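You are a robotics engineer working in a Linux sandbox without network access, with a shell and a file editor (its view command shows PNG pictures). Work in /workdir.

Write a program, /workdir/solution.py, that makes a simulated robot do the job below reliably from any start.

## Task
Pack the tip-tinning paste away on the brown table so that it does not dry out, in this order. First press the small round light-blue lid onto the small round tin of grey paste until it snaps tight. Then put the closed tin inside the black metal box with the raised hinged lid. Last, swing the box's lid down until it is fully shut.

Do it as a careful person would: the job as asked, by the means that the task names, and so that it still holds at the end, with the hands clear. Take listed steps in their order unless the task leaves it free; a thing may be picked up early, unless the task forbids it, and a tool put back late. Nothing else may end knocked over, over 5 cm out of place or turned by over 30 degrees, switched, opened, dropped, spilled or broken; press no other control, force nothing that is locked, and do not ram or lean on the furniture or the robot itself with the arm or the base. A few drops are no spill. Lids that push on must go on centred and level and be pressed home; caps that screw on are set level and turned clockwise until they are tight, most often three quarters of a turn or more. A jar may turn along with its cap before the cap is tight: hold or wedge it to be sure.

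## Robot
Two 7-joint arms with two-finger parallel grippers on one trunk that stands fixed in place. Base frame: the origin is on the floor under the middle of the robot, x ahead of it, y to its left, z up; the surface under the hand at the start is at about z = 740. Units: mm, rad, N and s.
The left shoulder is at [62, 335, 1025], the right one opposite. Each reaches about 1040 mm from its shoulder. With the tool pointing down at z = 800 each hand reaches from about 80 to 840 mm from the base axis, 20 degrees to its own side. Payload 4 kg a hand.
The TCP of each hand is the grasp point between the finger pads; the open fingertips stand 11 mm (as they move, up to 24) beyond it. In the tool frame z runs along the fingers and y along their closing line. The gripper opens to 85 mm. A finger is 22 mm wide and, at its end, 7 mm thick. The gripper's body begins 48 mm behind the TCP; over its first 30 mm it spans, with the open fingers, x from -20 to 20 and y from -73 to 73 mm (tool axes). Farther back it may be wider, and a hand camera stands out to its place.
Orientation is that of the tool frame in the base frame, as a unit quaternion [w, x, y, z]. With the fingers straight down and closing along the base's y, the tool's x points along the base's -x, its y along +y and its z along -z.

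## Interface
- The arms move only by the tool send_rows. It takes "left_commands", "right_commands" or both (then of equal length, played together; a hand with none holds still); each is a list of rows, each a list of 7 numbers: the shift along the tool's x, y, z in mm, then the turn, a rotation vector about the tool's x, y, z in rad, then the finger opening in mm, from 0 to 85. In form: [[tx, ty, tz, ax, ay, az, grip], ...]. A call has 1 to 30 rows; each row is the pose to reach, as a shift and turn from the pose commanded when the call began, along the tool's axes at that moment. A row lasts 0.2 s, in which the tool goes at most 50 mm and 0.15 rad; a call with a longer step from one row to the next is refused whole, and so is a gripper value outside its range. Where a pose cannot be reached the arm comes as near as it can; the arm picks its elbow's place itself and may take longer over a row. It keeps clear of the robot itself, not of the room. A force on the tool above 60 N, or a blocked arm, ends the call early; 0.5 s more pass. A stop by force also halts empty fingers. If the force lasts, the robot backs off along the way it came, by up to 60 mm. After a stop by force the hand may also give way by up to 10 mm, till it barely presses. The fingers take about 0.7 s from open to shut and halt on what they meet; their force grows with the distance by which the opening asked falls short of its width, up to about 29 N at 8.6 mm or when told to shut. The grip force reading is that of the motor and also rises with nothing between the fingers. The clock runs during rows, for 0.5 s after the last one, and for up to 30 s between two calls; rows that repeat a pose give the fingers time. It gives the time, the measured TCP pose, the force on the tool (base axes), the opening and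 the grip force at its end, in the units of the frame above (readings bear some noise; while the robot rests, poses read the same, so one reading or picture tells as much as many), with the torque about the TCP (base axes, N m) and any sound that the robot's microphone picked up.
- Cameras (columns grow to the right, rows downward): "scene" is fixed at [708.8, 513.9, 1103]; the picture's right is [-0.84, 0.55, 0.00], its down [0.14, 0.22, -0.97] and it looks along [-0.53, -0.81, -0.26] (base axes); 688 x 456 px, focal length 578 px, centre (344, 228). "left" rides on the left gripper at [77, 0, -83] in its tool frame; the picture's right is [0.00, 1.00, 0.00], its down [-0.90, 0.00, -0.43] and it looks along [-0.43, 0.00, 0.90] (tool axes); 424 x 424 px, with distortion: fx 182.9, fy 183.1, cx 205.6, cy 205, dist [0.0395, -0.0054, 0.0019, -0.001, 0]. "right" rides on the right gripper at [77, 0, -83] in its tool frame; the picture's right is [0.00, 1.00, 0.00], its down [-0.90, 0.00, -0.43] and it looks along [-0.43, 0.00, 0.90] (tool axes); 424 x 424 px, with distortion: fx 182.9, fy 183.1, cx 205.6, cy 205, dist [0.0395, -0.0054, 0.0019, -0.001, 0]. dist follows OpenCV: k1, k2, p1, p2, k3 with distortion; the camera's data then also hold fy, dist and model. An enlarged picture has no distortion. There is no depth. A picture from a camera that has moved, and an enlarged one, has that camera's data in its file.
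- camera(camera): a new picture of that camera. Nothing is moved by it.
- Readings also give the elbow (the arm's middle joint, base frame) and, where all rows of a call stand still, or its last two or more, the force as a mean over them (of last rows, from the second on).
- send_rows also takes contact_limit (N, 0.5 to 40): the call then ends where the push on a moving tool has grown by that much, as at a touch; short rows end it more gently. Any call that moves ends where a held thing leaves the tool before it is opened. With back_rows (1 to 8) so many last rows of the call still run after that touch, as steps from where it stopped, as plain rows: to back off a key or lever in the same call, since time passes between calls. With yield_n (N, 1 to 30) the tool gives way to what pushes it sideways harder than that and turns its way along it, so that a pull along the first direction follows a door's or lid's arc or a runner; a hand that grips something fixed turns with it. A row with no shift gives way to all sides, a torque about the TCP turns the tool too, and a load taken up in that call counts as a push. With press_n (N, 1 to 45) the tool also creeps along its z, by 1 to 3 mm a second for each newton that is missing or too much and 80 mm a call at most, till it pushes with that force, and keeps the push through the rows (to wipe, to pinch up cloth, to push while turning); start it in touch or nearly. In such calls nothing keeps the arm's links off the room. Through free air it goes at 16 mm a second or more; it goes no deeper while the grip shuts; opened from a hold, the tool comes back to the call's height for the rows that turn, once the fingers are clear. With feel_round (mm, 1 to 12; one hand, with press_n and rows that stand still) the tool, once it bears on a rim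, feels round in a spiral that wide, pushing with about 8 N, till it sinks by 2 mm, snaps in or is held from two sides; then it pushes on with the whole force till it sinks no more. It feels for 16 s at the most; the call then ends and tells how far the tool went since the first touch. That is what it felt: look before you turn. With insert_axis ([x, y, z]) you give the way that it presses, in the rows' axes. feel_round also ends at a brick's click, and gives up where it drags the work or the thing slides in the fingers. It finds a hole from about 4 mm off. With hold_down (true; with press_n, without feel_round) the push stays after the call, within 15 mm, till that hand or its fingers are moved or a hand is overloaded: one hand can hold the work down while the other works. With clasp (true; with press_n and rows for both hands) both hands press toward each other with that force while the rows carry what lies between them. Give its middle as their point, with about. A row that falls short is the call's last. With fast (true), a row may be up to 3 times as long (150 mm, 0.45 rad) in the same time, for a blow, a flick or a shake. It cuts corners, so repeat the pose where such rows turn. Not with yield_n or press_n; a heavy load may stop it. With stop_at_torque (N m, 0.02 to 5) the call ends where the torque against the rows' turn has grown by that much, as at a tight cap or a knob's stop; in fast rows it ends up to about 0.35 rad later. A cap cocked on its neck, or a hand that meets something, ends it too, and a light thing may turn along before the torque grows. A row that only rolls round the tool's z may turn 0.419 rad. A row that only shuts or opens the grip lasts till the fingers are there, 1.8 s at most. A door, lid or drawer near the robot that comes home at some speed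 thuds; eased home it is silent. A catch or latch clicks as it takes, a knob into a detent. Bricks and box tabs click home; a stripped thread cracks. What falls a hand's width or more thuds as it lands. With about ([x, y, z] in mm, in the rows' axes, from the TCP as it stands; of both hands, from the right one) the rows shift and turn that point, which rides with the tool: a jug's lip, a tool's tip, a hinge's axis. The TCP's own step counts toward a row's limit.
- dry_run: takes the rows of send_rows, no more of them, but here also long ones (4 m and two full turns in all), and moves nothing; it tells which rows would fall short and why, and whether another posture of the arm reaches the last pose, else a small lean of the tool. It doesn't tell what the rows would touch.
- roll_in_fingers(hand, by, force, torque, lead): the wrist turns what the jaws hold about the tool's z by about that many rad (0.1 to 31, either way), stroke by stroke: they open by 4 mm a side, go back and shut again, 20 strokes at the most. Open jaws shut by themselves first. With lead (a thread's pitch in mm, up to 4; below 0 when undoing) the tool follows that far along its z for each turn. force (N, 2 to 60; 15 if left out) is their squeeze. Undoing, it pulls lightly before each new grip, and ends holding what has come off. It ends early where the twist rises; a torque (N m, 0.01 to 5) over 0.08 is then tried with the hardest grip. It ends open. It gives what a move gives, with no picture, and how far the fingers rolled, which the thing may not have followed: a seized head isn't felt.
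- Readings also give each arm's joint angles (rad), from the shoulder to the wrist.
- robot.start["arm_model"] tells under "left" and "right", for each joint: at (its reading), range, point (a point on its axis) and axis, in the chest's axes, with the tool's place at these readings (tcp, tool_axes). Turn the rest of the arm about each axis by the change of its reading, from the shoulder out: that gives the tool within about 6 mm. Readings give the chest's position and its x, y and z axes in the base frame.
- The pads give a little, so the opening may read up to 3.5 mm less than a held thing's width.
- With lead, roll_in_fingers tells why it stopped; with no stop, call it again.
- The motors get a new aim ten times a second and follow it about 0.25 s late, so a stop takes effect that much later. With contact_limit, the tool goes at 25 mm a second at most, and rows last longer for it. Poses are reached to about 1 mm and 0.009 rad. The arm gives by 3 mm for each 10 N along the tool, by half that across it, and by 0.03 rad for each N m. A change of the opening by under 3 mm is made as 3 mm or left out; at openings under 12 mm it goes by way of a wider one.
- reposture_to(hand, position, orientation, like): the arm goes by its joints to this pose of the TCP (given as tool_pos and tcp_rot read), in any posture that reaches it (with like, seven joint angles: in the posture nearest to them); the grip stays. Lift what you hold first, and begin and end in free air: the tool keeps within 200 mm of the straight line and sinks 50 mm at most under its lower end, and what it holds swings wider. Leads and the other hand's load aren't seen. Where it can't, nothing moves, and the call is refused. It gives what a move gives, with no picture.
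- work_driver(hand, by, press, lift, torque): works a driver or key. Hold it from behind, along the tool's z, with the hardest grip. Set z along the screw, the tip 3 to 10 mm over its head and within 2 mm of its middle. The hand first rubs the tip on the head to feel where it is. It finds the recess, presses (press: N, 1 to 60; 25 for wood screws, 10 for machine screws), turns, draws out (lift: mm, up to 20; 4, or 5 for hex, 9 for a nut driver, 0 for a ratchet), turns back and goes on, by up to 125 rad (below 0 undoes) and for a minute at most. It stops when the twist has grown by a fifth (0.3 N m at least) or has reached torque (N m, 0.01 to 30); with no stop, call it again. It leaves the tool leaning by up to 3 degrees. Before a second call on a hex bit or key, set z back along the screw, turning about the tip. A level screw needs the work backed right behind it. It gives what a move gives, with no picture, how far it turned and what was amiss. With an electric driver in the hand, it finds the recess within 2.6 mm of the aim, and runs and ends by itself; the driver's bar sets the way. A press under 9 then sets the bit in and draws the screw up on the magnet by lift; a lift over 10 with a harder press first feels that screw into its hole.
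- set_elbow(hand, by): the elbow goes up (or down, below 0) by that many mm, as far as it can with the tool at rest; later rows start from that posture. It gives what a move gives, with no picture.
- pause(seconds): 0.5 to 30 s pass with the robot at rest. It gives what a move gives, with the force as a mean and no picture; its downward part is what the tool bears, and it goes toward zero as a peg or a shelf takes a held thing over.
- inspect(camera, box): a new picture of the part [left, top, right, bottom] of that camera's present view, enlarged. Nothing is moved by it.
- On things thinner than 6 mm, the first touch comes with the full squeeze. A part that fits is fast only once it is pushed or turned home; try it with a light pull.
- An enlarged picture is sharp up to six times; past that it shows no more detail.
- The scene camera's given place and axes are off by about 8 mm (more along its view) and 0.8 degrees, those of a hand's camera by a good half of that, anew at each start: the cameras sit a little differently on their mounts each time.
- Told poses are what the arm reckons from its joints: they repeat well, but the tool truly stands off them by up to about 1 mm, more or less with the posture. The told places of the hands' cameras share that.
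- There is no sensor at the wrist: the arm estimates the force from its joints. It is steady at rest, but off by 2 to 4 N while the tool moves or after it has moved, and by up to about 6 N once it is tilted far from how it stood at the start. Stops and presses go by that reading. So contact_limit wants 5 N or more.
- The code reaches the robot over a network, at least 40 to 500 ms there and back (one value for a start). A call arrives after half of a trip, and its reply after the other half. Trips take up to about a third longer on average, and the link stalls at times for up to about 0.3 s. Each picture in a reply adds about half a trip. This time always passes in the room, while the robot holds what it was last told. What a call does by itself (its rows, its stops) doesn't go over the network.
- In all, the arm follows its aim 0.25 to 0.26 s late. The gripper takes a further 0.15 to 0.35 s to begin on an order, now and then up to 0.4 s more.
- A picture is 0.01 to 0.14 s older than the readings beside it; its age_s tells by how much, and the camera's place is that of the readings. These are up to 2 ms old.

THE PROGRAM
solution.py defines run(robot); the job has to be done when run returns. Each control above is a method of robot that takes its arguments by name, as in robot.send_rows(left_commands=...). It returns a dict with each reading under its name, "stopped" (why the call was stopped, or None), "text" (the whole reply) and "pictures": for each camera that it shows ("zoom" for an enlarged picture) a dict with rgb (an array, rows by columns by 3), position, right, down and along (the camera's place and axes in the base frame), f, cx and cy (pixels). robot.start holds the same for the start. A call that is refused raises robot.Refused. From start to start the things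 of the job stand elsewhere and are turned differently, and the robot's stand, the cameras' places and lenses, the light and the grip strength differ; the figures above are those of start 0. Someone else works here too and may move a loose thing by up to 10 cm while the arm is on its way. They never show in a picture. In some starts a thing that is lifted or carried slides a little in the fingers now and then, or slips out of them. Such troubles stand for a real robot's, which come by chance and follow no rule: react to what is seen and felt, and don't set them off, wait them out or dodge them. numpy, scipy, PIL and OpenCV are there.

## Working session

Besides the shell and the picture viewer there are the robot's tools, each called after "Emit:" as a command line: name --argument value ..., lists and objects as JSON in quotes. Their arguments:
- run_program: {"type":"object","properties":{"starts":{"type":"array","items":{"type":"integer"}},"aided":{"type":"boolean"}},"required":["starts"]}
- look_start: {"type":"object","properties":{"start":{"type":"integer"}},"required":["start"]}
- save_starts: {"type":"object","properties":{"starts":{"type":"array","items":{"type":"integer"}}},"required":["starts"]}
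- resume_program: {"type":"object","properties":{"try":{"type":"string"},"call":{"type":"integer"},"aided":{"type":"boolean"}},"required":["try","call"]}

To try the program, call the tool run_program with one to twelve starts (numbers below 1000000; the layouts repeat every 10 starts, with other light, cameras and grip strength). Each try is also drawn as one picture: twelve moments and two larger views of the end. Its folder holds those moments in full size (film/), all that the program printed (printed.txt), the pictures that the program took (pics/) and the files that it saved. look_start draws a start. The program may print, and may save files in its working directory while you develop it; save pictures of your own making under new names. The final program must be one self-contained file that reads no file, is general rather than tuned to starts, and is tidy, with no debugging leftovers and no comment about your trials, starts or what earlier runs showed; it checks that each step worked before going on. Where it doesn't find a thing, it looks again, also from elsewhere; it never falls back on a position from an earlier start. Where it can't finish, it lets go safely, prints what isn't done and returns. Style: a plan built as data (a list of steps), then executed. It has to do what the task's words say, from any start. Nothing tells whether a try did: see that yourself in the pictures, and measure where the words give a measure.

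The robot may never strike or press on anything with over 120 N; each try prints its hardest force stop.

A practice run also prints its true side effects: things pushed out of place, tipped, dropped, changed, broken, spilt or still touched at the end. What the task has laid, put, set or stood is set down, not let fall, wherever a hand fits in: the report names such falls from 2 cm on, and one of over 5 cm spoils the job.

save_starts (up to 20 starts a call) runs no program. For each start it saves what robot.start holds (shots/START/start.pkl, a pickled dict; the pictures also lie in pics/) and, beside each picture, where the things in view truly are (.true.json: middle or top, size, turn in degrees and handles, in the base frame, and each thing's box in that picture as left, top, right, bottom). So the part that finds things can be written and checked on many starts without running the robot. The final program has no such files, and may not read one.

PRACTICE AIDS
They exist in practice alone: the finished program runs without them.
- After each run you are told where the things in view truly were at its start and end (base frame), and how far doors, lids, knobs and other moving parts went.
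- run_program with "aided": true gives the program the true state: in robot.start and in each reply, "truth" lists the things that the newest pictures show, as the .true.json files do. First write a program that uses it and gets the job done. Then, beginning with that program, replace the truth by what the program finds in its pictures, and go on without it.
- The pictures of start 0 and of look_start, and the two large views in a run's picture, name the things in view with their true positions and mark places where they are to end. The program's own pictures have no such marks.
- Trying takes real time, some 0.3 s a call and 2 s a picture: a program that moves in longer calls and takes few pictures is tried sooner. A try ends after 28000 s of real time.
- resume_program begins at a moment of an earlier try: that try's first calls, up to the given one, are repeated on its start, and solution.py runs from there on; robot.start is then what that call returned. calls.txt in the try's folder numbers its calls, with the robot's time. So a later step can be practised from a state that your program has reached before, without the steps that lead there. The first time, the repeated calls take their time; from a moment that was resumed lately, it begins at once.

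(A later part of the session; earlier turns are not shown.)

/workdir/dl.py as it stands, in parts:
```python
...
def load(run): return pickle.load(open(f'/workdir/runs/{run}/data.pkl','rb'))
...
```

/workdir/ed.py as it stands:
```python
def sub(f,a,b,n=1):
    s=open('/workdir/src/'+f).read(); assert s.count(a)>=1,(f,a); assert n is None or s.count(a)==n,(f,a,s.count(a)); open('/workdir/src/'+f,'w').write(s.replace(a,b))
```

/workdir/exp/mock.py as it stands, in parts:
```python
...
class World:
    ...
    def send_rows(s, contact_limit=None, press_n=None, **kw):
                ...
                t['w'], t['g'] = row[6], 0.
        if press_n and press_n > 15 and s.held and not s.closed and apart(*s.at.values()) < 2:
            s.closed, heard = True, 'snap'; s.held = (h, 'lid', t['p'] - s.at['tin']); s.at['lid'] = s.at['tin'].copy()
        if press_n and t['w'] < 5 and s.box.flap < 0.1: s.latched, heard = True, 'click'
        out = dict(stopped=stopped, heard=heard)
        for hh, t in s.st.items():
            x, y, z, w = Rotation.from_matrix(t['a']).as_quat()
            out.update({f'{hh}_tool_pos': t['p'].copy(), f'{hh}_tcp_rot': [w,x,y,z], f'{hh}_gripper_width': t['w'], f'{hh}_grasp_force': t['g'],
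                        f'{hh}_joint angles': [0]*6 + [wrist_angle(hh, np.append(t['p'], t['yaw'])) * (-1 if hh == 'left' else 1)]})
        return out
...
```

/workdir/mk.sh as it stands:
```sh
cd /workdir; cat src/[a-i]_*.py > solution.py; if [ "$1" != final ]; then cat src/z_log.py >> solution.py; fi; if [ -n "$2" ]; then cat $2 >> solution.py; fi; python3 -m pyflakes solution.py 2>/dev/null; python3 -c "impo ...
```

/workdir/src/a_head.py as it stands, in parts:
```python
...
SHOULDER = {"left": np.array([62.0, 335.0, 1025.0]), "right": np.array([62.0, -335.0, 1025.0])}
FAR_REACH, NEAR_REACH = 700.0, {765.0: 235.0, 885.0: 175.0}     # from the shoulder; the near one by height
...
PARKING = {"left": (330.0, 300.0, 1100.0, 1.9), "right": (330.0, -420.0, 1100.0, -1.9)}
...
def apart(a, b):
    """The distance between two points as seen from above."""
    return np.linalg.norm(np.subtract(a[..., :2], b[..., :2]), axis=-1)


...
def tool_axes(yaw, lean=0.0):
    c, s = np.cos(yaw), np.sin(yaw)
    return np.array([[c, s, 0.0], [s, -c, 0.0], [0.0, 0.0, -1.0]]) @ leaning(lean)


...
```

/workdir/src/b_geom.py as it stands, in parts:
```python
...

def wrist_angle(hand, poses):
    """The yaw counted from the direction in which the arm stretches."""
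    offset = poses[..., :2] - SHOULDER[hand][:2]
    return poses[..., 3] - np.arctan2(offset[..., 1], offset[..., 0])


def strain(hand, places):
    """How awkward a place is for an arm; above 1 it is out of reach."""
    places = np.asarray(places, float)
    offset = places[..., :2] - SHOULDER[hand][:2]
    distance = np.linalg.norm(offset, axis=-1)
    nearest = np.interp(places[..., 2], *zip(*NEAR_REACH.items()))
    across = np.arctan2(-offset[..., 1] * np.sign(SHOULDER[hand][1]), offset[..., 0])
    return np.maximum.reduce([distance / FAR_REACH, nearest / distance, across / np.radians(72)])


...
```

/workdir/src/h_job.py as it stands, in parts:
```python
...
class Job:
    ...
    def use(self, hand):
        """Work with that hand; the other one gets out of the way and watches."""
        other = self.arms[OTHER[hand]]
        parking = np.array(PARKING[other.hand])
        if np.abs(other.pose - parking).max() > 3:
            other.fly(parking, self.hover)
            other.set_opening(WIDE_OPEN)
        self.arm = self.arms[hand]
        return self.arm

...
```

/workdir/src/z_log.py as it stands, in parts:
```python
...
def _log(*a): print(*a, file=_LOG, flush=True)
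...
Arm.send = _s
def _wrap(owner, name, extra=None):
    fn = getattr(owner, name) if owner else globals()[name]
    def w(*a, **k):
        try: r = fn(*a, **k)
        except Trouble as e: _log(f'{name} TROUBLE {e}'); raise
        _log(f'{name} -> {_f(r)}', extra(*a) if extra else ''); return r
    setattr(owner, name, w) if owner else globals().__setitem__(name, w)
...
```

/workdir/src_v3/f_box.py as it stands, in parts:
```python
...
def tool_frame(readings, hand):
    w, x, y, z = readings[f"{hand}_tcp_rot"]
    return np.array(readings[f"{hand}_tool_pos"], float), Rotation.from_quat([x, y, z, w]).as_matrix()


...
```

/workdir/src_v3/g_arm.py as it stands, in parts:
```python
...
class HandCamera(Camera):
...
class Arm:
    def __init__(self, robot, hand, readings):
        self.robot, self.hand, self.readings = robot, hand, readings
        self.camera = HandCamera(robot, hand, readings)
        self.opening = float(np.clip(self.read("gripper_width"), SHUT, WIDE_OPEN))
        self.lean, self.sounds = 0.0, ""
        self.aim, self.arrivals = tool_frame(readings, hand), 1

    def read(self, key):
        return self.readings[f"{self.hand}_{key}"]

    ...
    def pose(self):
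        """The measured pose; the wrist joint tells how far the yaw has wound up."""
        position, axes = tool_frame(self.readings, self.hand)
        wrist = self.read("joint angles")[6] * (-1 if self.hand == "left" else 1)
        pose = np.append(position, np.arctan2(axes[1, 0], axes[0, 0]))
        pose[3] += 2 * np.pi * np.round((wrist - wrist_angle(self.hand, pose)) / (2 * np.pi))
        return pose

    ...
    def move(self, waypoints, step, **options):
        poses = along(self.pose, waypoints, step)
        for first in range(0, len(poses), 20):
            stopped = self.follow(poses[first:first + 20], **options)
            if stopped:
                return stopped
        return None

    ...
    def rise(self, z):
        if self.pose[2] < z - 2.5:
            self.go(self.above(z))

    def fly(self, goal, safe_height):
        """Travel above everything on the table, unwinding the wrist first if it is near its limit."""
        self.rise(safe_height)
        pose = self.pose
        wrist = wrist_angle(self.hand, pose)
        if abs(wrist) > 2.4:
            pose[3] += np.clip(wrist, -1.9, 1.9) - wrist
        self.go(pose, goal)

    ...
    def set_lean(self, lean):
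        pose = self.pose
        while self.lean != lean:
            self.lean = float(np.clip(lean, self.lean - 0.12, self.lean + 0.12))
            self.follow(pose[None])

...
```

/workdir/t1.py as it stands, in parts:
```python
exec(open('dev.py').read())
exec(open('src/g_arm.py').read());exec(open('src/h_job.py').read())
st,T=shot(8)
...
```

```bash
cd /workdir && python3 -c "
import pickle,glob,numpy as np
for d in sorted(glob.glob('shots/*'),key=lambda d:int(d.split('/')[1])):
    s=pickle.load(open(d+'/start.pkl','rb'))
    for h in ('left','right'):
        print(d[6:].rjust(4),h[0],np.round(s[h+'_tool_pos']).astype(int),np.round(s[h+'_joint angles'],2),np.round(s[h+'_elbow']).astype(int), np.round(s['chest position']) if h=='left' else '')
"
```

```text
   0 l [ 453   78 1042] [ 0.32  0.42 -0.37  1.38  0.15  1.38  2.44] [ 221  282 1411] [   0.   -0. 1025.]
   0 r [ 448 -309 1105] [-0.83  0.55 -1.5   1.44  0.55  1.64  2.52] [ 195 -495 1388] 
   1 l [ 421  185 1097] [ 0.07  0.2  -0.38  1.48  0.08  1.47  2.68] [ 143  330 1437] [   0.   -0. 1025.]
   1 r [ 476 -264 1020] [-0.63  0.63 -1.34  1.57  0.62  1.43  2.39] [ 251 -481 1368] 
   2 l [ 375  -29 1052] [ 0.93  0.41  0.13  1.32 -0.05  1.42  2.34] [ 164  199 1411] [  -0.    0. 1025.]
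   2 r [ 461 -402 1099] [ 0.59  0.33  1.09  1.45 -0.29  1.54 -2.65] [ 181 -259 1422] 
   3 l [ 473  268 1044] [-0.24  0.32 -0.54  1.53  0.17  1.33  2.83] [ 183  367 1426] [  -0.   -0. 1025.]
   3 r [ 450  -93 1060] [ 0.29  0.39 -0.39  1.36  0.14  1.42  2.47] [ 211 -291 1416] 
   4 l [ 375   22 1121] [ 0.87  0.3   0.15  1.26 -0.04  1.58  2.41] [ 145  237 1426] [   0.   -0. 1025.]
   4 r [ 399 -433 1101] [ 0.72  0.16  1.2   1.61 -0.14  1.48 -2.65] [ 120 -290 1440] 
   5 l [ 377    7 1049] [ 0.76  0.35 -0.05  1.42  0.02  1.37  2.33] [ 169  235 1420] [  -0.    0. 1025.]
   5 r [ 470 -475 1081] [ 0.29  0.38  0.95  1.42 -0.3   1.5  -2.5 ] [ 216 -292 1414] 
   6 l [ 376   -8 1024] [ 0.79  0.39 -0.04  1.44  0.01  1.31  2.31] [ 176  220 1414] [  -0.   -0. 1025.]
   6 r [ 420 -499 1068] [ 0.19  0.25  0.83  1.57 -0.19  1.4  -2.49] [ 169 -316 1431] 
   7 l [ 376   22 1018] [ 0.71  0.34 -0.08  1.53  0.03  1.27  2.34] [ 171  242 1421] [  -0.    0. 1025.]
   7 r [ 448 -451 1059] [ 0.45  0.33  1.04  1.57 -0.29  1.41 -2.52] [ 191 -276 1421] 
   8 l [ 458  292 1058] [-0.62  0.37 -1.01  1.54  0.32  1.4   2.73] [ 177  423 1418] [   0.   -0. 1025.]
   8 r [ 450  -96 1038] [ 0.19  0.41 -0.53  1.42  0.21  1.36  2.41] [ 224 -305 1411] 
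   9 l [ 375  -34 1108] [ 0.88  0.41  0.04  1.14 -0.02  1.59  2.3 ] [ 170  205 1411] [   0.    0. 1025.]
   9 r [ 479 -530 1019] [ 0.01  0.44  0.71  1.47 -0.29  1.34 -2.42] [ 245 -335 1403] 
  10 l [ 534  102 1015] [ 0.16  0.6  -0.54  1.21  0.3   1.41  2.47] [ 294  299 1373] [   0.   -0. 1025.]
  10 r [ 480 -440 1027] [ 0.41  0.42  0.99  1.56 -0.36  1.35 -2.52] [ 226 -267 1406] 
  11 l [ 435  151 1085] [-0.    0.31 -0.62  1.43  0.18  1.46  2.52] [ 183  337 1427] [  -0.    0. 1025.]
  11 r [ 506 -198 1016] [-0.22  0.52 -0.82  1.43  0.38  1.35  2.52] [ 260 -381 1392] 
  12 l [ 543  -32 1089] [ 0.57  0.8  -0.27  0.52  0.2   1.83  2.43] [ 316  171 1318] [   0.    0. 1025.]
  12 r [ 420 -441 1073] [ 0.51  0.22  1.02  1.62 -0.19  1.41 -2.61] [ 149 -290 1434] 
  13 l [ 392  240 1122] [-0.02  0.08 -0.31  1.53  0.02  1.53  2.85] [  93  336 1444] [   0.    0. 1025.]
  13 r [ 503 -205 1044] [-0.3   0.53 -0.96  1.38  0.43  1.45  2.49] [ 258 -399 1390] 
  14 l [ 498  513 1016] [-0.01  0.46  0.61  1.44 -0.26  1.33 -2.5 ] [ 249  338 1401] [   0.    0. 1025.]
  14 r [ 496 -446 1062] [ 0.43  0.49  1.12  1.42 -0.44  1.5  -2.47] [ 247 -255 1394] 
  15 l [ 376    0 1104] [ 0.79  0.35 -0.02  1.25  0.01  1.55  2.33] [ 164  232 1421] [   0.    0. 1025.]
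  15 r [ 443 -478 1047] [ 0.27  0.31  0.88  1.58 -0.25  1.36 -2.51] [ 192 -301 1423] 
  16 l [ 375   24 1024] [ 0.71  0.34 -0.08  1.52  0.03  1.28  2.35] [ 169  244 1422] [  -0.   -0. 1025.]
  16 r [ 513 -551 1034] [-0.05  0.54  0.72  1.28 -0.35  1.45 -2.4 ] [ 278 -347 1385] 
  17 l [ 539   68 1122] [ 0.36  0.62 -0.34  0.78  0.2   1.77  2.54] [ 289  249 1368] [   0.    0. 1025.]
  17 r [ 472 -366 1091] [ 0.68  0.36  1.12  1.46 -0.33  1.52 -2.71] [ 185 -241 1417] 
  18 l [ 510  350 1064] [ 0.33  0.36  0.55  1.4  -0.18  1.43 -2.92] [ 205  288 1418] [  -0.    0. 1025.]
  18 r [ 534  -95 1018] [ 0.2   0.6  -0.49  1.19  0.27  1.42  2.49] [ 292 -290 1373] 
  19 l [ 374  -40 1025] [ 0.92  0.44  0.09  1.36 -0.04  1.34  2.31] [ 172  191 1406] [  -0.   -0. 1025.]
  19 r [ 431 -476 1059] [ 0.3   0.27  0.9   1.59 -0.22  1.38 -2.52] [ 175 -302 1429] 
 123 l [ 463  284 1057] [ 2.33 -0.73  1.47  1.58  0.72  1.63  2.3 ] [ 258  521 1343] [   0.    0. 1025.]
 123 r [ 440 -134 1118] [ 0.09  0.32 -0.57  1.29  0.17  1.58  2.51] [ 190 -325 1425] 
 136 l [ 375  -27 1024] [ 0.91  0.42  0.11  1.4  -0.04  1.33  2.34] [ 169  198 1409] [   0.   -0. 1025.]
 136 r [ 428 -442 1124] [ 0.68  0.35  1.4   1.45 -0.34  1.62 -2.44] [ 183 -245 1418] 
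 137 l [ 542   43 1093] [ 0.39  0.66 -0.37  0.81  0.22  1.7   2.48] [ 299  238 1359] [   0.   -0. 1025.]
 137 r [ 416 -351 1106] [ 2.01 -0.62  1.32  1.58  0.61  1.7   2.49] [ 172 -544 1370] 
 139 l [ 541  -51 1081] [ 0.61  0.84 -0.26  0.48  0.2   1.84  2.41] [ 320  156 1306] [   0.   -0. 1025.]
 139 r [ 296 -456 1093] [-0.94 -0.1  -0.39  1.79 -0.04  1.44 -2.58] [  28 -296 1443] 
```

```bash
cd /workdir && cat > jb.py <<'E'
import sys,glob,re,numpy as np
for d in sorted(sum((glob.glob('runs/'+a+'*') for a in sys.argv[1:]),[])):
    for h in 'lr':
        R=[(eval(m[1]),eval(m[2])) for l in open(d+'/log.txt') if l.startswith('  '+h) for m in [re.search(r'p=(\[.*?\]).* J=(\[.*?\])',l)] if m]
        if not R: continue
        P=np.array([r[0] for r in R]);J=np.array([r[1] for r in R]); s=-1 if h=='l' else 1
        dev=J[:,0]-s*np.arctan2(P[:,1]+s*335,P[:,0]-62)
        k=np.abs(dev).argmax()
        print(d[5:],h,len(R),'dev',dev.min().round(2),dev.max().round(2),'at',k,P[k],J[k],'j7',np.abs(J[:,6]).max())
E
python3 jb.py 018
```

```text
018_start123 l 88 dev 1.67 2.52 at 3 [482.6 145.  931.7] [ 2.94 -0.61  2.24  1.66  0.52  1.13 -0.46] j7 2.68
018_start123 r 36 dev -0.46 0.11 at 5 [412.2  91.7 931. ] [ 0.42  0.86 -0.97  1.27  0.7   1.36  0.92] j7 1.71
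018_start130 l 23 dev -0.02 0.61 at 21 [ 330.5  299.8 1100.2] [ 0.74 -0.13  0.54  1.79  0.07  1.46 -2.11] j7 2.13
018_start130 r 32 dev -0.1 0.91 at 0 [ 329.5 -419.9 1100.7] [ 0.6  -0.13  0.8   1.77  0.1   1.46 -1.71] j7 2.21
018_start131 l 2 dev -0.09 0.0 at 0 [ 436.8  243.3 1065. ] [ 0.15  0.19 -0.08  1.58  0.01  1.37  0.41] j7 2.01
018_start131 r 76 dev -0.57 -0.08 at 75 [432.6 -59.4 931.5] [ 0.07  0.65 -0.92  1.61  0.56  1.17  1.49] j7 1.75
018_start132 l 24 dev -0.01 0.48 at 23 [ 329.7  299.  1100.1] [ 0.61 -0.12  0.44  1.79  0.05  1.46 -2.08] j7 2.14
018_start132 r 30 dev -0.36 0.61 at 0 [ 329.5 -420.3 1099.8] [ 0.3  -0.1   0.57  1.77  0.05  1.46 -1.64] j7 1.64
018_start133 l 55 dev -0.27 0.4 at 54 [507.4  50.5 930.4] [ 0.97  0.69  0.75  1.41 -0.48  1.23 -1.66] j7 1.89
018_start133 r 2 dev -0.32 -0.06 at 0 [ 438.  -287.  1062.1] [-0.19  0.19 -0.36  1.6   0.07  1.35  0.46] j7 1.56
018_start134 l 25 dev -0.13 0.53 at 24 [ 330.9  300.7 1100.3] [ 0.66 -0.12  0.49  1.78  0.06  1.47 -2.08] j7 2.08
018_start134 r 33 dev -0.25 0.68 at 0 [ 329.1 -420.  1099.8] [ 0.37 -0.11  0.62  1.77  0.06  1.46 -1.65] j7 2.13
018_start135 l 2 dev 0.42 0.67 at 1 [ 330.4  299.8 1100.8] [ 0.8  -0.14  0.59  1.79  0.08  1.47 -2.12] j7 2.12
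018_start135 r 50 dev -0.83 -0.08 at 40 [ 323.6 -323.2  931.7] [-0.78  0.12 -0.86  2.19  0.12  0.87  0.37] j7 2.24
018_start136 l 24 dev 0.08 0.97 at 23 [ 330.3  300.6 1100. ] [ 1.1  -0.18  0.83  1.79  0.13  1.48 -2.19] j7 2.27
018_start136 r 31 dev 0.19 1.1 at 0 [ 330.2 -420.6 1099.8] [ 0.79 -0.18  0.95  1.78  0.14  1.46 -1.76] j7 2.12
018_start137 l 26 dev -0.18 0.48 at 24 [ 330.2  300.2 1100.2] [ 0.61 -0.12  0.44  1.78  0.05  1.47 -2.08] j7 2.08
018_start137 r 34 dev 0.31 1.89 at 0 [ 386.4 -374.3 1103.9] [ 1.77 -0.04  1.91  1.66  0.04  1.47  0.7 ] j7 1.93
018_start138 l 71 dev -0.69 -0.02 at 19 [471.1 111.  932.2] [-0.19  0.56 -1.09  1.9   0.91  0.88  1.96] j7 2.26
018_start138 r 2 dev -0.15 0.09 at 0 [ 390.9 -260.7 1100.7] [ 0.07  0.06 -0.14  1.62  0.    1.46  0.35] j7 1.58
018_start139 l 2 dev 0.08 0.49 at 1 [ 330.6  300.5 1099.7] [ 0.62 -0.13  0.45  1.79  0.05  1.46 -2.08] j7 2.08
018_start139 r 54 dev -1.15 -0.32 at 24 [ 301.1 -200.2  931.3] [-0.64  0.61 -1.63  2.17  0.69  1.12 -0.23] j7 2.75
```

View /workdir/shots/123/pics/000_scene.png

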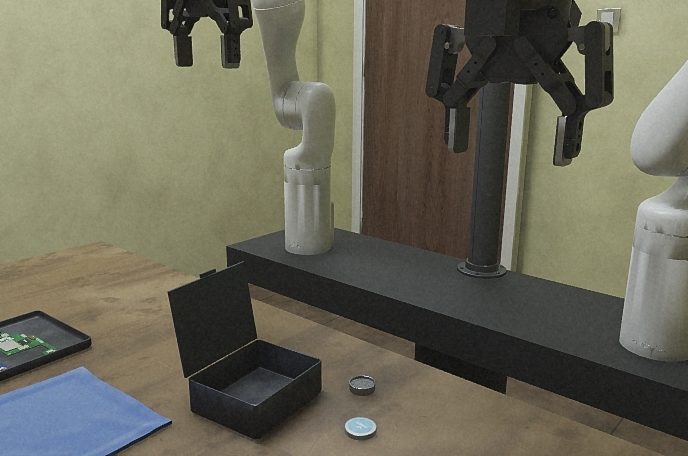

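```bash
cd /workdir && cp -r src src_v4 && python3 - <<'E'
from ed import sub
sub('g_arm.py', '''        self.robot, self.hand, self.readings = robot, hand, readings
        self.camera = HandCamera(robot, hand, readings)
''', '''        self.robot, self.hand, self.readings = robot, hand, readings
        self.joint_sense = -1 if hand == "left" else 1      # which way the first and the last joint count
        self.parking = np.array(PARKING[hand])
        self.camera = HandCamera(robot, hand, readings)
''')
sub('g_arm.py', '''self.read("joint angles")[6] * (-1 if self.hand == "left" else 1)''', '''self.read("joint angles")[6] * self.joint_sense''')
sub('g_arm.py', '''    def fly(self, goal, safe_height):
        """Travel above everything on the table, unwinding the wrist first if it is near its limit."""
        self.rise(safe_height)
''', '''    def untwist(self):
        """With its shoulder turned backward the arm soon meets a joint's end: change to the plain posture."""
        if abs(self.read("joint angles")[0] * self.joint_sense - bearing(self.hand, self.pose)) < 1.4:
            return
        park = self.parking
        self.move([park], 40.0)
        self.set_lean(0.0)
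        first, last = self.joint_sense * np.array([bearing(self.hand, park), wrist_angle(self.hand, park)])
        turn = np.roll(Rotation.from_matrix(tool_axes(park[3])).as_quat(), 1)
        try:
            self.readings.update(self.robot.reposture_to(
                hand=self.hand, position=park[:3].tolist(), orientation=turn.tolist(),
                like=[float(first), 0.0, 0.0, 1.75, 0.0, 1.45, float(last)]))
        except self.robot.Refused as refusal:
            print(f"the {self.hand} arm keeps its posture: {refusal}")
        self.aim, self.arrivals = tool_frame(self.readings, self.hand), 1

    def fly(self, goal, safe_height):
        """Travel above everything on the table, unwinding the shoulder and the wrist first if they need it."""
        self.rise(safe_height)
        self.untwist()
''')
sub('h_job.py', '''        parking = np.array(PARKING[other.hand])
        if np.abs(other.pose - parking).max() > 3:
            other.fly(parking, self.hover)
''', '''        if np.abs(other.pose - other.parking).max() > 3:
            other.fly(other.parking, self.hover)
''')
sub('b_geom.py', '''def wrist_angle(hand, poses):
    """The yaw counted from the direction in which the arm stretches."""
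    offset = poses[..., :2] - SHOULDER[hand][:2]
    return poses[..., 3] - np.arctan2(offset[..., 1], offset[..., 0])
''', '''def bearing(hand, places):
    """The direction in which the arm stretches."""
    offset = places[..., :2] - SHOULDER[hand][:2]
    return np.arctan2(offset[..., 1], offset[..., 0])


def wrist_angle(hand, poses):
    return poses[..., 3] - bearing(hand, poses)
''')
sub('b_geom.py', '''    offset = places[..., :2] - SHOULDER[hand][:2]
    distance = np.linalg.norm(offset, axis=-1)
    nearest = np.interp(places[..., 2], *zip(*NEAR_REACH.items()))
    across = np.arctan2(-offset[..., 1] * np.sign(SHOULDER[hand][1]), offset[..., 0])
''', '''    distance = apart(places, SHOULDER[hand])
    nearest = np.interp(places[..., 2], *zip(*NEAR_REACH.items()))
    across = -bearing(hand, places) * np.sign(SHOULDER[hand][1])
''')
s=open('exp/mock.py').read()
s=s.replace("""[0]*6 + [wrist_angle(hh,""","""[bearing(hh, t['p']) * (-1 if hh == 'left' else 1)] + [0]*5 + [wrist_angle(hh,""")
open('exp/mock.py','w').write(s)
s=open('src/z_log.py').read()
s=s.replace("def _wrap(owner", """_unt = Arm.untwist
def _u(self):
    j = list(self.read('joint angles')); _unt(self)
    if j != list(self.read('joint angles')): _log('UNTWIST', self.hand, j, '->', self.read('joint angles'), self.pose, self.readings['t'], self.readings['stopped'], self.readings['text'][:300])
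Arm.untwist = _u
def _wrap(owner""",1)
open('src/z_log.py','w').write(s)
E
sh mk.sh && python3 -c "import solution" && python3 exp/mock.py 0 40 0 5
```

```text
1502 solution.py
ok 40 of 40 clean 39
[('slip', 13), ('moved box', 10), ('set_tin_into_box: the left arm the held thing left the too', 6), ('set_tin_into_box: the right arm the held thing left the to', 5), ('draw lid', 4), ('set_tin_into_box: the other arm has to take over', 3), ('moved lid', 3), ('bring_lid_to_tin: the left arm the held thing left the too', 2), ('moved tin', 2), ('bring_lid_to_tin: the right arm the held thing left the to', 2), ('pick_up_tin: the lid is not where it was', 2), ('pick_up_lid: the hand has no room there', 1), ('pick_up_lid: the lid is not where it was', 1), ('draw tin', 1), ('bring_lid_to_tin: the hand has no room there', 1)]
[]
31 True -16.1 set_tin_into_box [] (385, 100, 118) {'lid': [480.0, 150.0], 'tin': [472.0, -160.0]} {'lid': (0, -107), 'tin': (-271, 44)} [('moved box', 1)]
```

Emit:
save_starts --starts '[200,201,202,203,204,205,206,207,208,209,210,211,212,213,214,215,216,217,218,219]'

```text
shots/200: start.pkl, pics/000_scene.true.json, pics/000_right.true.json, pics/000_left.true.json
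shots/201: start.pkl, pics/000_scene.true.json, pics/000_right.true.json, pics/000_left.true.json
shots/202: start.pkl, pics/000_scene.true.json, pics/000_right.true.json, pics/000_left.true.json
shots/203: start.pkl, pics/000_scene.true.json, pics/000_right.true.json, pics/000_left.true.json
shots/204: start.pkl, pics/000_scene.true.json, pics/000_right.true.json, pics/000_left.true.json
shots/205: start.pkl, pics/000_scene.true.json, pics/000_right.true.json, pics/000_left.true.json
shots/206: start.pkl, pics/000_scene.true.json, pics/000_right.true.json, pics/000_left.true.json
shots/207: start.pkl, pics/000_scene.true.json, pics/000_right.true.json, pics/000_left.true.json
shots/208: start.pkl, pics/000_scene.true.json, pics/000_right.true.json, pics/000_left.true.json
shots/209: start.pkl, pics/000_scene.true.json, pics/000_right.true.json, pics/000_left.true.json
shots/210: start.pkl, pics/000_scene.true.json, pics/000_right.true.json, pics/000_left.true.json
shots/211: start.pkl, pics/000_scene.true.json, pics/000_right.true.json, pics/000_left.true.json
shots/212: start.pkl, pics/000_scene.true.json, pics/000_right.true.json, pics/000_left.true.json
shots/213: start.pkl, pics/000_scene.true.json, pics/000_right.true.json, pics/000_left.true.json
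shots/214: start.pkl, pics/000_scene.true.json, pics/000_right.true.json, pics/000_left.true.json
shots/215: start.pkl, pics/000_scene.true.json, pics/000_right.true.json, pics/000_left.true.json
shots/216: start.pkl, pics/000_scene.true.json, pics/000_right.true.json, pics/000_left.true.json
shots/217: start.pkl, pics/000_scene.true.json, pics/000_right.true.json, pics/000_left.true.json
shots/218: start.pkl, pics/000_scene.true.json, pics/000_right.true.json, pics/000_left.true.json
shots/219: start.pkl, pics/000_scene.true.json, pics/000_right.true.json, pics/000_left.true.json
```

Emit:
save_starts --starts '[220,221,222,223,224,225,226,227,228,229,230,231,232,233,234,235,236,237,238,239]'

```text
shots/220: start.pkl, pics/000_scene.true.json, pics/000_right.true.json, pics/000_left.true.json
shots/221: start.pkl, pics/000_scene.true.json, pics/000_right.true.json, pics/000_left.true.json
shots/222: start.pkl, pics/000_scene.true.json, pics/000_right.true.json, pics/000_left.true.json
shots/223: start.pkl, pics/000_scene.true.json, pics/000_right.true.json, pics/000_left.true.json
shots/224: start.pkl, pics/000_scene.true.json, pics/000_right.true.json, pics/000_left.true.json
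shots/225: start.pkl, pics/000_scene.true.json, pics/000_right.true.json, pics/000_left.true.json
shots/226: start.pkl, pics/000_scene.true.json, pics/000_right.true.json, pics/000_left.true.json
shots/227: start.pkl, pics/000_scene.true.json, pics/000_right.true.json, pics/000_left.true.json
shots/228: start.pkl, pics/000_scene.true.json, pics/000_right.true.json, pics/000_left.true.json
shots/229: start.pkl, pics/000_scene.true.json, pics/000_right.true.json, pics/000_left.true.json
shots/230: start.pkl, pics/000_scene.true.json, pics/000_right.true.json, pics/000_left.true.json
shots/231: start.pkl, pics/000_scene.true.json, pics/000_right.true.json, pics/000_left.true.json
shots/232: start.pkl, pics/000_scene.true.json, pics/000_right.true.json, pics/000_left.true.json
shots/233: start.pkl, pics/000_scene.true.json, pics/000_right.true.json, pics/000_left.true.json
shots/234: start.pkl, pics/000_scene.true.json, pics/000_right.true.json, pics/000_left.true.json
shots/235: start.pkl, pics/000_scene.true.json, pics/000_right.true.json, pics/000_left.true.json
shots/236: start.pkl, pics/000_scene.true.json, pics/000_right.true.json, pics/000_left.true.json
shots/237: start.pkl, pics/000_scene.true.json, pics/000_right.true.json, pics/000_left.true.json
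shots/238: start.pkl, pics/000_scene.true.json, pics/000_right.true.json, pics/000_left.true.json
shots/239: start.pkl, pics/000_scene.true.json, pics/000_right.true.json, pics/000_left.true.json
```

```bash
cd /workdir && python3 -c "
import pickle,glob,numpy as np
for d in sorted(glob.glob('shots/*'),key=lambda d:int(d.split('/')[1])):
    s=pickle.load(open(d+'/start.pkl','rb'))
    for h in ('left','right'):
        P=np.array(s[h+'_tool_pos']);J=np.array(s[h+'_joint angles']);g=-1 if h=='left' else 1
        dev=J[0]-g*np.arctan2(P[1]+g*335,P[0]-62)
        if abs(dev)>1.05 or J[5]<0 or abs(J[4])>1 or abs(J[2])>1.6 or P[2]<1010: print(d[6:].rjust(4),h[0],round(dev,2),np.round(P).astype(int),np.round(J,2),np.round(s[h+'_elbow']).astype(int))
"
```

```text
 123 l 2.2 [ 463  284 1057] [ 2.33 -0.73  1.47  1.58  0.72  1.63  2.3 ] [ 258  521 1343]
 137 r 2.06 [ 416 -351 1106] [ 2.01 -0.62  1.32  1.58  0.61  1.7   2.49] [ 172 -544 1370]
 200 r 2.07 [ 421 -345 1085] [ 2.04 -0.65  1.34  1.63  0.64  1.66  2.45] [ 182 -548 1363]
 202 r 2.01 [ 404 -364 1117] [ 1.93 -0.6   1.28  1.58  0.58  1.72  2.54] [ 151 -544 1375]
 207 r 2.06 [ 418 -348 1103] [ 2.02 -0.62  1.33  1.59  0.61  1.69  2.49] [ 173 -542 1371]
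 209 r 1.11 [ 405 -422 1110] [ 0.86  0.25  1.44  1.57 -0.25  1.54 -2.56] [ 140 -253 1431]
 215 r 1.05 [ 413 -419 1025] [ 0.82  0.44  1.52  1.78 -0.45  1.36 -2.35] [ 194 -204 1403]
 234 r 2.06 [ 419 -346 1073] [ 2.03 -0.66  1.35  1.67  0.64  1.62  2.44] [ 182 -551 1361]
 235 l 0.58 [516 466 994] [ 0.3   0.56  0.98  1.49 -0.47  1.34 -2.43] [ 281  270 1378]
```

Emit:
run_program --starts '[123,200,202,234]'

```text
start 123: the program ran to its end; ended at 203 s after 146 calls; force stops 0; side effects: stencil tin was pushed out of place; picture: runs/022_start123/film.png
truly, at the start (base frame, mm): tip tinner tin middle [413.0, 98.0, 745.0], turned -115.0 degrees; stencil tin middle [513.0, 25.0, 761.0], turned -172.0 degrees; stencil tin lid middle [521.0, -35.0, 831.0], turned to 100.0 degrees (shut 0.0, open 110.0); tip tinner lid middle [480.0, 150.0, 743.0], turned -90.0 degrees; cotton swab middle [688.0, 279.0, 742.0], turned -138.0 degrees; cotton swab middle [726.0, 218.0, 742.0], turned -96.0 degrees; higher capacity phone battery middle [638.0, 520.0, 742.0], turned -121.0 degrees; cotton swab middle [762.0, 250.0, 742.0], turned -66.0 degrees
truly, at the end (base frame, mm): stencil tin middle [428.0, 3.0, 761.0], turned -152.0 degrees; stencil tin lid middle [428.0, 4.0, 783.0], turned to -0.0 degrees (shut 0.0, open 110.0); tip tinner lid middle [427.0, 3.0, 754.0], turned 89.0 degrees; microfibre cloth middle [703.0, -102.0, 743.0], its own corners [[605.0, -9.0, 743.0], [609.0, -195.0, 743.0], [795.0, -192.0, 743.0], [791.0, -7.0, 743.0]], 100% lying open; flat precision screwdriver middle [756.0, 44.0, 746.0], turned 14.0 degrees; cross precision screwdriver middle [771.0, 90.0, 746.0], turned -6.0 degrees
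truly, parts that move: stencil tin lid turns from 0 (shut) to 110 (open) degrees: 100 at the start, -0 to 100.4 on the way, -0 at the end
done: the lid pressed onto the tin
done: the closed tin put into the box
done: the box shut

start 200: the program ran to its end; ended at 189 s after 135 calls; force stops 0; side effects: none; picture: runs/022_start200/film.png
truly, at the start (base frame, mm): tip tinner tin middle [404.0, 49.0, 745.0], turned -148.0 degrees; stencil tin middle [481.0, -155.0, 761.0], turned -68.0 degrees; stencil tin lid middle [537.0, -132.0, 831.0], turned to 100.0 degrees (shut 0.0, open 110.0); tip tinner lid middle [480.0, 50.0, 743.0], turned -90.0 degrees; cotton swab middle [688.0, 179.0, 742.0], turned -138.0 degrees; cotton swab middle [726.0, 118.0, 742.0], turned -96.0 degrees; cross precision screwdriver middle [771.0, -10.0, 746.0], turned -6.0 degrees; flat precision screwdriver middle [756.0, -56.0, 746.0], turned 14.0 degrees; cotton swab middle [762.0, 150.0, 742.0], turned -66.0 degrees; phone mainboard middle [635.0, -416.0, 746.0], turned -89.0 degrees; board tray middle [665.0, -415.0, 747.0], turned -88.0 degrees; toothbrush middle [830.0, 150.0, 748.0], turned -82.0 degrees; phone mainboard middle [700.0, -414.0, 746.0], turned -86.0 degrees
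truly, at the end (base frame, mm): stencil tin middle [481.0, -155.0, 761.0], turned -68.0 degrees; stencil tin lid middle [481.0, -155.0, 783.0], turned to -0.0 degrees (shut 0.0, open 110.0); tip tinner lid middle [484.0, -156.0, 754.0], turned -135.0 degrees; microfibre cloth middle [703.0, -202.0, 743.0], its own corners [[605.0, -109.0, 743.0], [609.0, -295.0, 743.0], [795.0, -292.0, 743.0], [791.0, -107.0, 743.0]], 100% lying open; flat precision screwdriver middle [756.0, -56.0, 746.0], turned 14.0 degrees; phone mainboard middle [635.0, -416.0, 746.0], turned -89.0 degrees; board tray middle [665.0, -415.0, 747.0], turned -88.0 degrees; cross precision screwdriver middle [771.0, -10.0, 746.0], turned -6.0 degrees; cotton swab middle [726.0, 118.0, 742.0], turned -96.0 degrees
truly, parts that move: stencil tin lid turns from 0 (shut) to 110 (open) degrees: 100 at the start, 0 to 100 on the way, -0 at the end
done: the lid pressed onto the tin
done: the closed tin put into the box
done: the box shut

start 202: the program ran to its end; ended at 207 s after 174 calls; force stops 0; side effects: none; picture: runs/022_start202/film.png
truly, at the start (base frame, mm): tip tinner tin middle [341.0, 73.0, 745.0], turned -79.0 degrees; stencil tin middle [373.0, -258.0, 761.0], turned 138.0 degrees; stencil tin lid middle [332.0, -303.0, 831.0], turned to 100.0 degrees (shut 0.0, open 110.0); tip tinner lid middle [480.0, 100.0, 743.0], turned -90.0 degrees; flat precision screwdriver middle [756.0, -6.0, 746.0], turned 14.0 degrees; cross precision screwdriver middle [771.0, 40.0, 746.0], turned -6.0 degrees; microfibre cloth middle [703.0, -152.0, 743.0], its own corners [[605.0, -59.0, 743.0], [609.0, -245.0, 743.0], [795.0, -242.0, 743.0], [791.0, -57.0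, 743.0]], 100% lying open; cotton swab middle [726.0, 168.0, 742.0], turned -96.0 degrees; cotton swab middle [688.0, 229.0, 742.0], turned -138.0 degrees; phone mainboard middle [635.0, -366.0, 746.0], turned -89.0 degrees; cotton swab middle [762.0, 200.0, 742.0], turned -66.0 degrees
truly, at the end (base frame, mm): stencil tin middle [373.0, -258.0, 761.0], turned 138.0 degrees; stencil tin lid middle [373.0, -258.0, 783.0], turned to -0.0 degrees (shut 0.0, open 110.0); tip tinner lid middle [371.0, -261.0, 754.0], turned -76.0 degrees; phone mainboard middle [635.0, -366.0, 746.0], turned -89.0 degrees; board tray middle [665.0, -365.0, 747.0], turned -88.0 degrees; microfibre cloth middle [703.0, -152.0, 743.0], its own corners [[605.0, -59.0, 743.0], [609.0, -245.0, 743.0], [795.0, -242.0, 743.0], [791.0, -57.0, 743.0]], 100% lying open
truly, parts that move: stencil tin lid turns from 0 (shut) to 110 (open) degrees: 100 at the start, -0 to 100 on the way, -0 at the end
setback: the right arm stopped in row 5 (right hand): the held thing left the tool; the commanded pose is now the
setback: the box has been moved
done: the lid pressed onto the tin
done: the closed tin put into the box
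done: the box shut

start 234: the program ran to its end; ended at 208 s after 142 calls; force stops 0; side effects: none; picture: runs/022_start234/film.png
truly, at the start (base frame, mm): tip tinner tin middle [527.0, 0.0, 745.0], turned -115.0 degrees; stencil tin middle [512.0, -300.0, 761.0], turned -138.0 degrees; stencil tin lid middle [553.0, -345.0, 831.0], turned to 100.0 degrees (shut 0.0, open 110.0); tip tinner lid middle [530.0, 150.0, 743.0], turned -90.0 degrees; phone mainboard middle [685.0, -316.0, 746.0], turned -89.0 degrees; board tray middle [715.0, -315.0, 747.0], turned -88.0 degrees
truly, at the end (base frame, mm): stencil tin middle [512.0, -300.0, 761.0], turned -138.0 degrees; stencil tin lid middle [512.0, -300.0, 783.0], turned to -0.0 degrees (shut 0.0, open 110.0); tip tinner lid middle [510.0, -299.0, 754.0], turned -75.0 degrees; phone mainboard middle [685.0, -316.0, 746.0], turned -89.0 degrees; board tray middle [715.0, -315.0, 747.0], turned -88.0 degrees; phone mainboard middle [750.0, -314.0, 746.0], turned -86.0 degrees; microfibre cloth middle [753.0, -102.0, 743.0], its own corners [[655.0, -9.0, 743.0], [659.0, -195.0, 743.0], [845.0, -192.0, 743.0], [841.0, -7.0, 743.0]], 100% lying open
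truly, parts that move: stencil tin lid turns from 0 (shut) to 110 (open) degrees: 100 at the start, -0 to 100 on the way, -0 at the end; cleaner lid turns from 0 (shut) to 105 (open) degrees: -0 at the start, -0 to -0 on the way, -0 at the end; cleaner start button slides from 0 (shut) to 2 (open) mm: -0 at the start, -0 to -0 on the way, -0 at the end
done: the lid pressed onto the tin
done: the closed tin put into the box
done: the box shut
```

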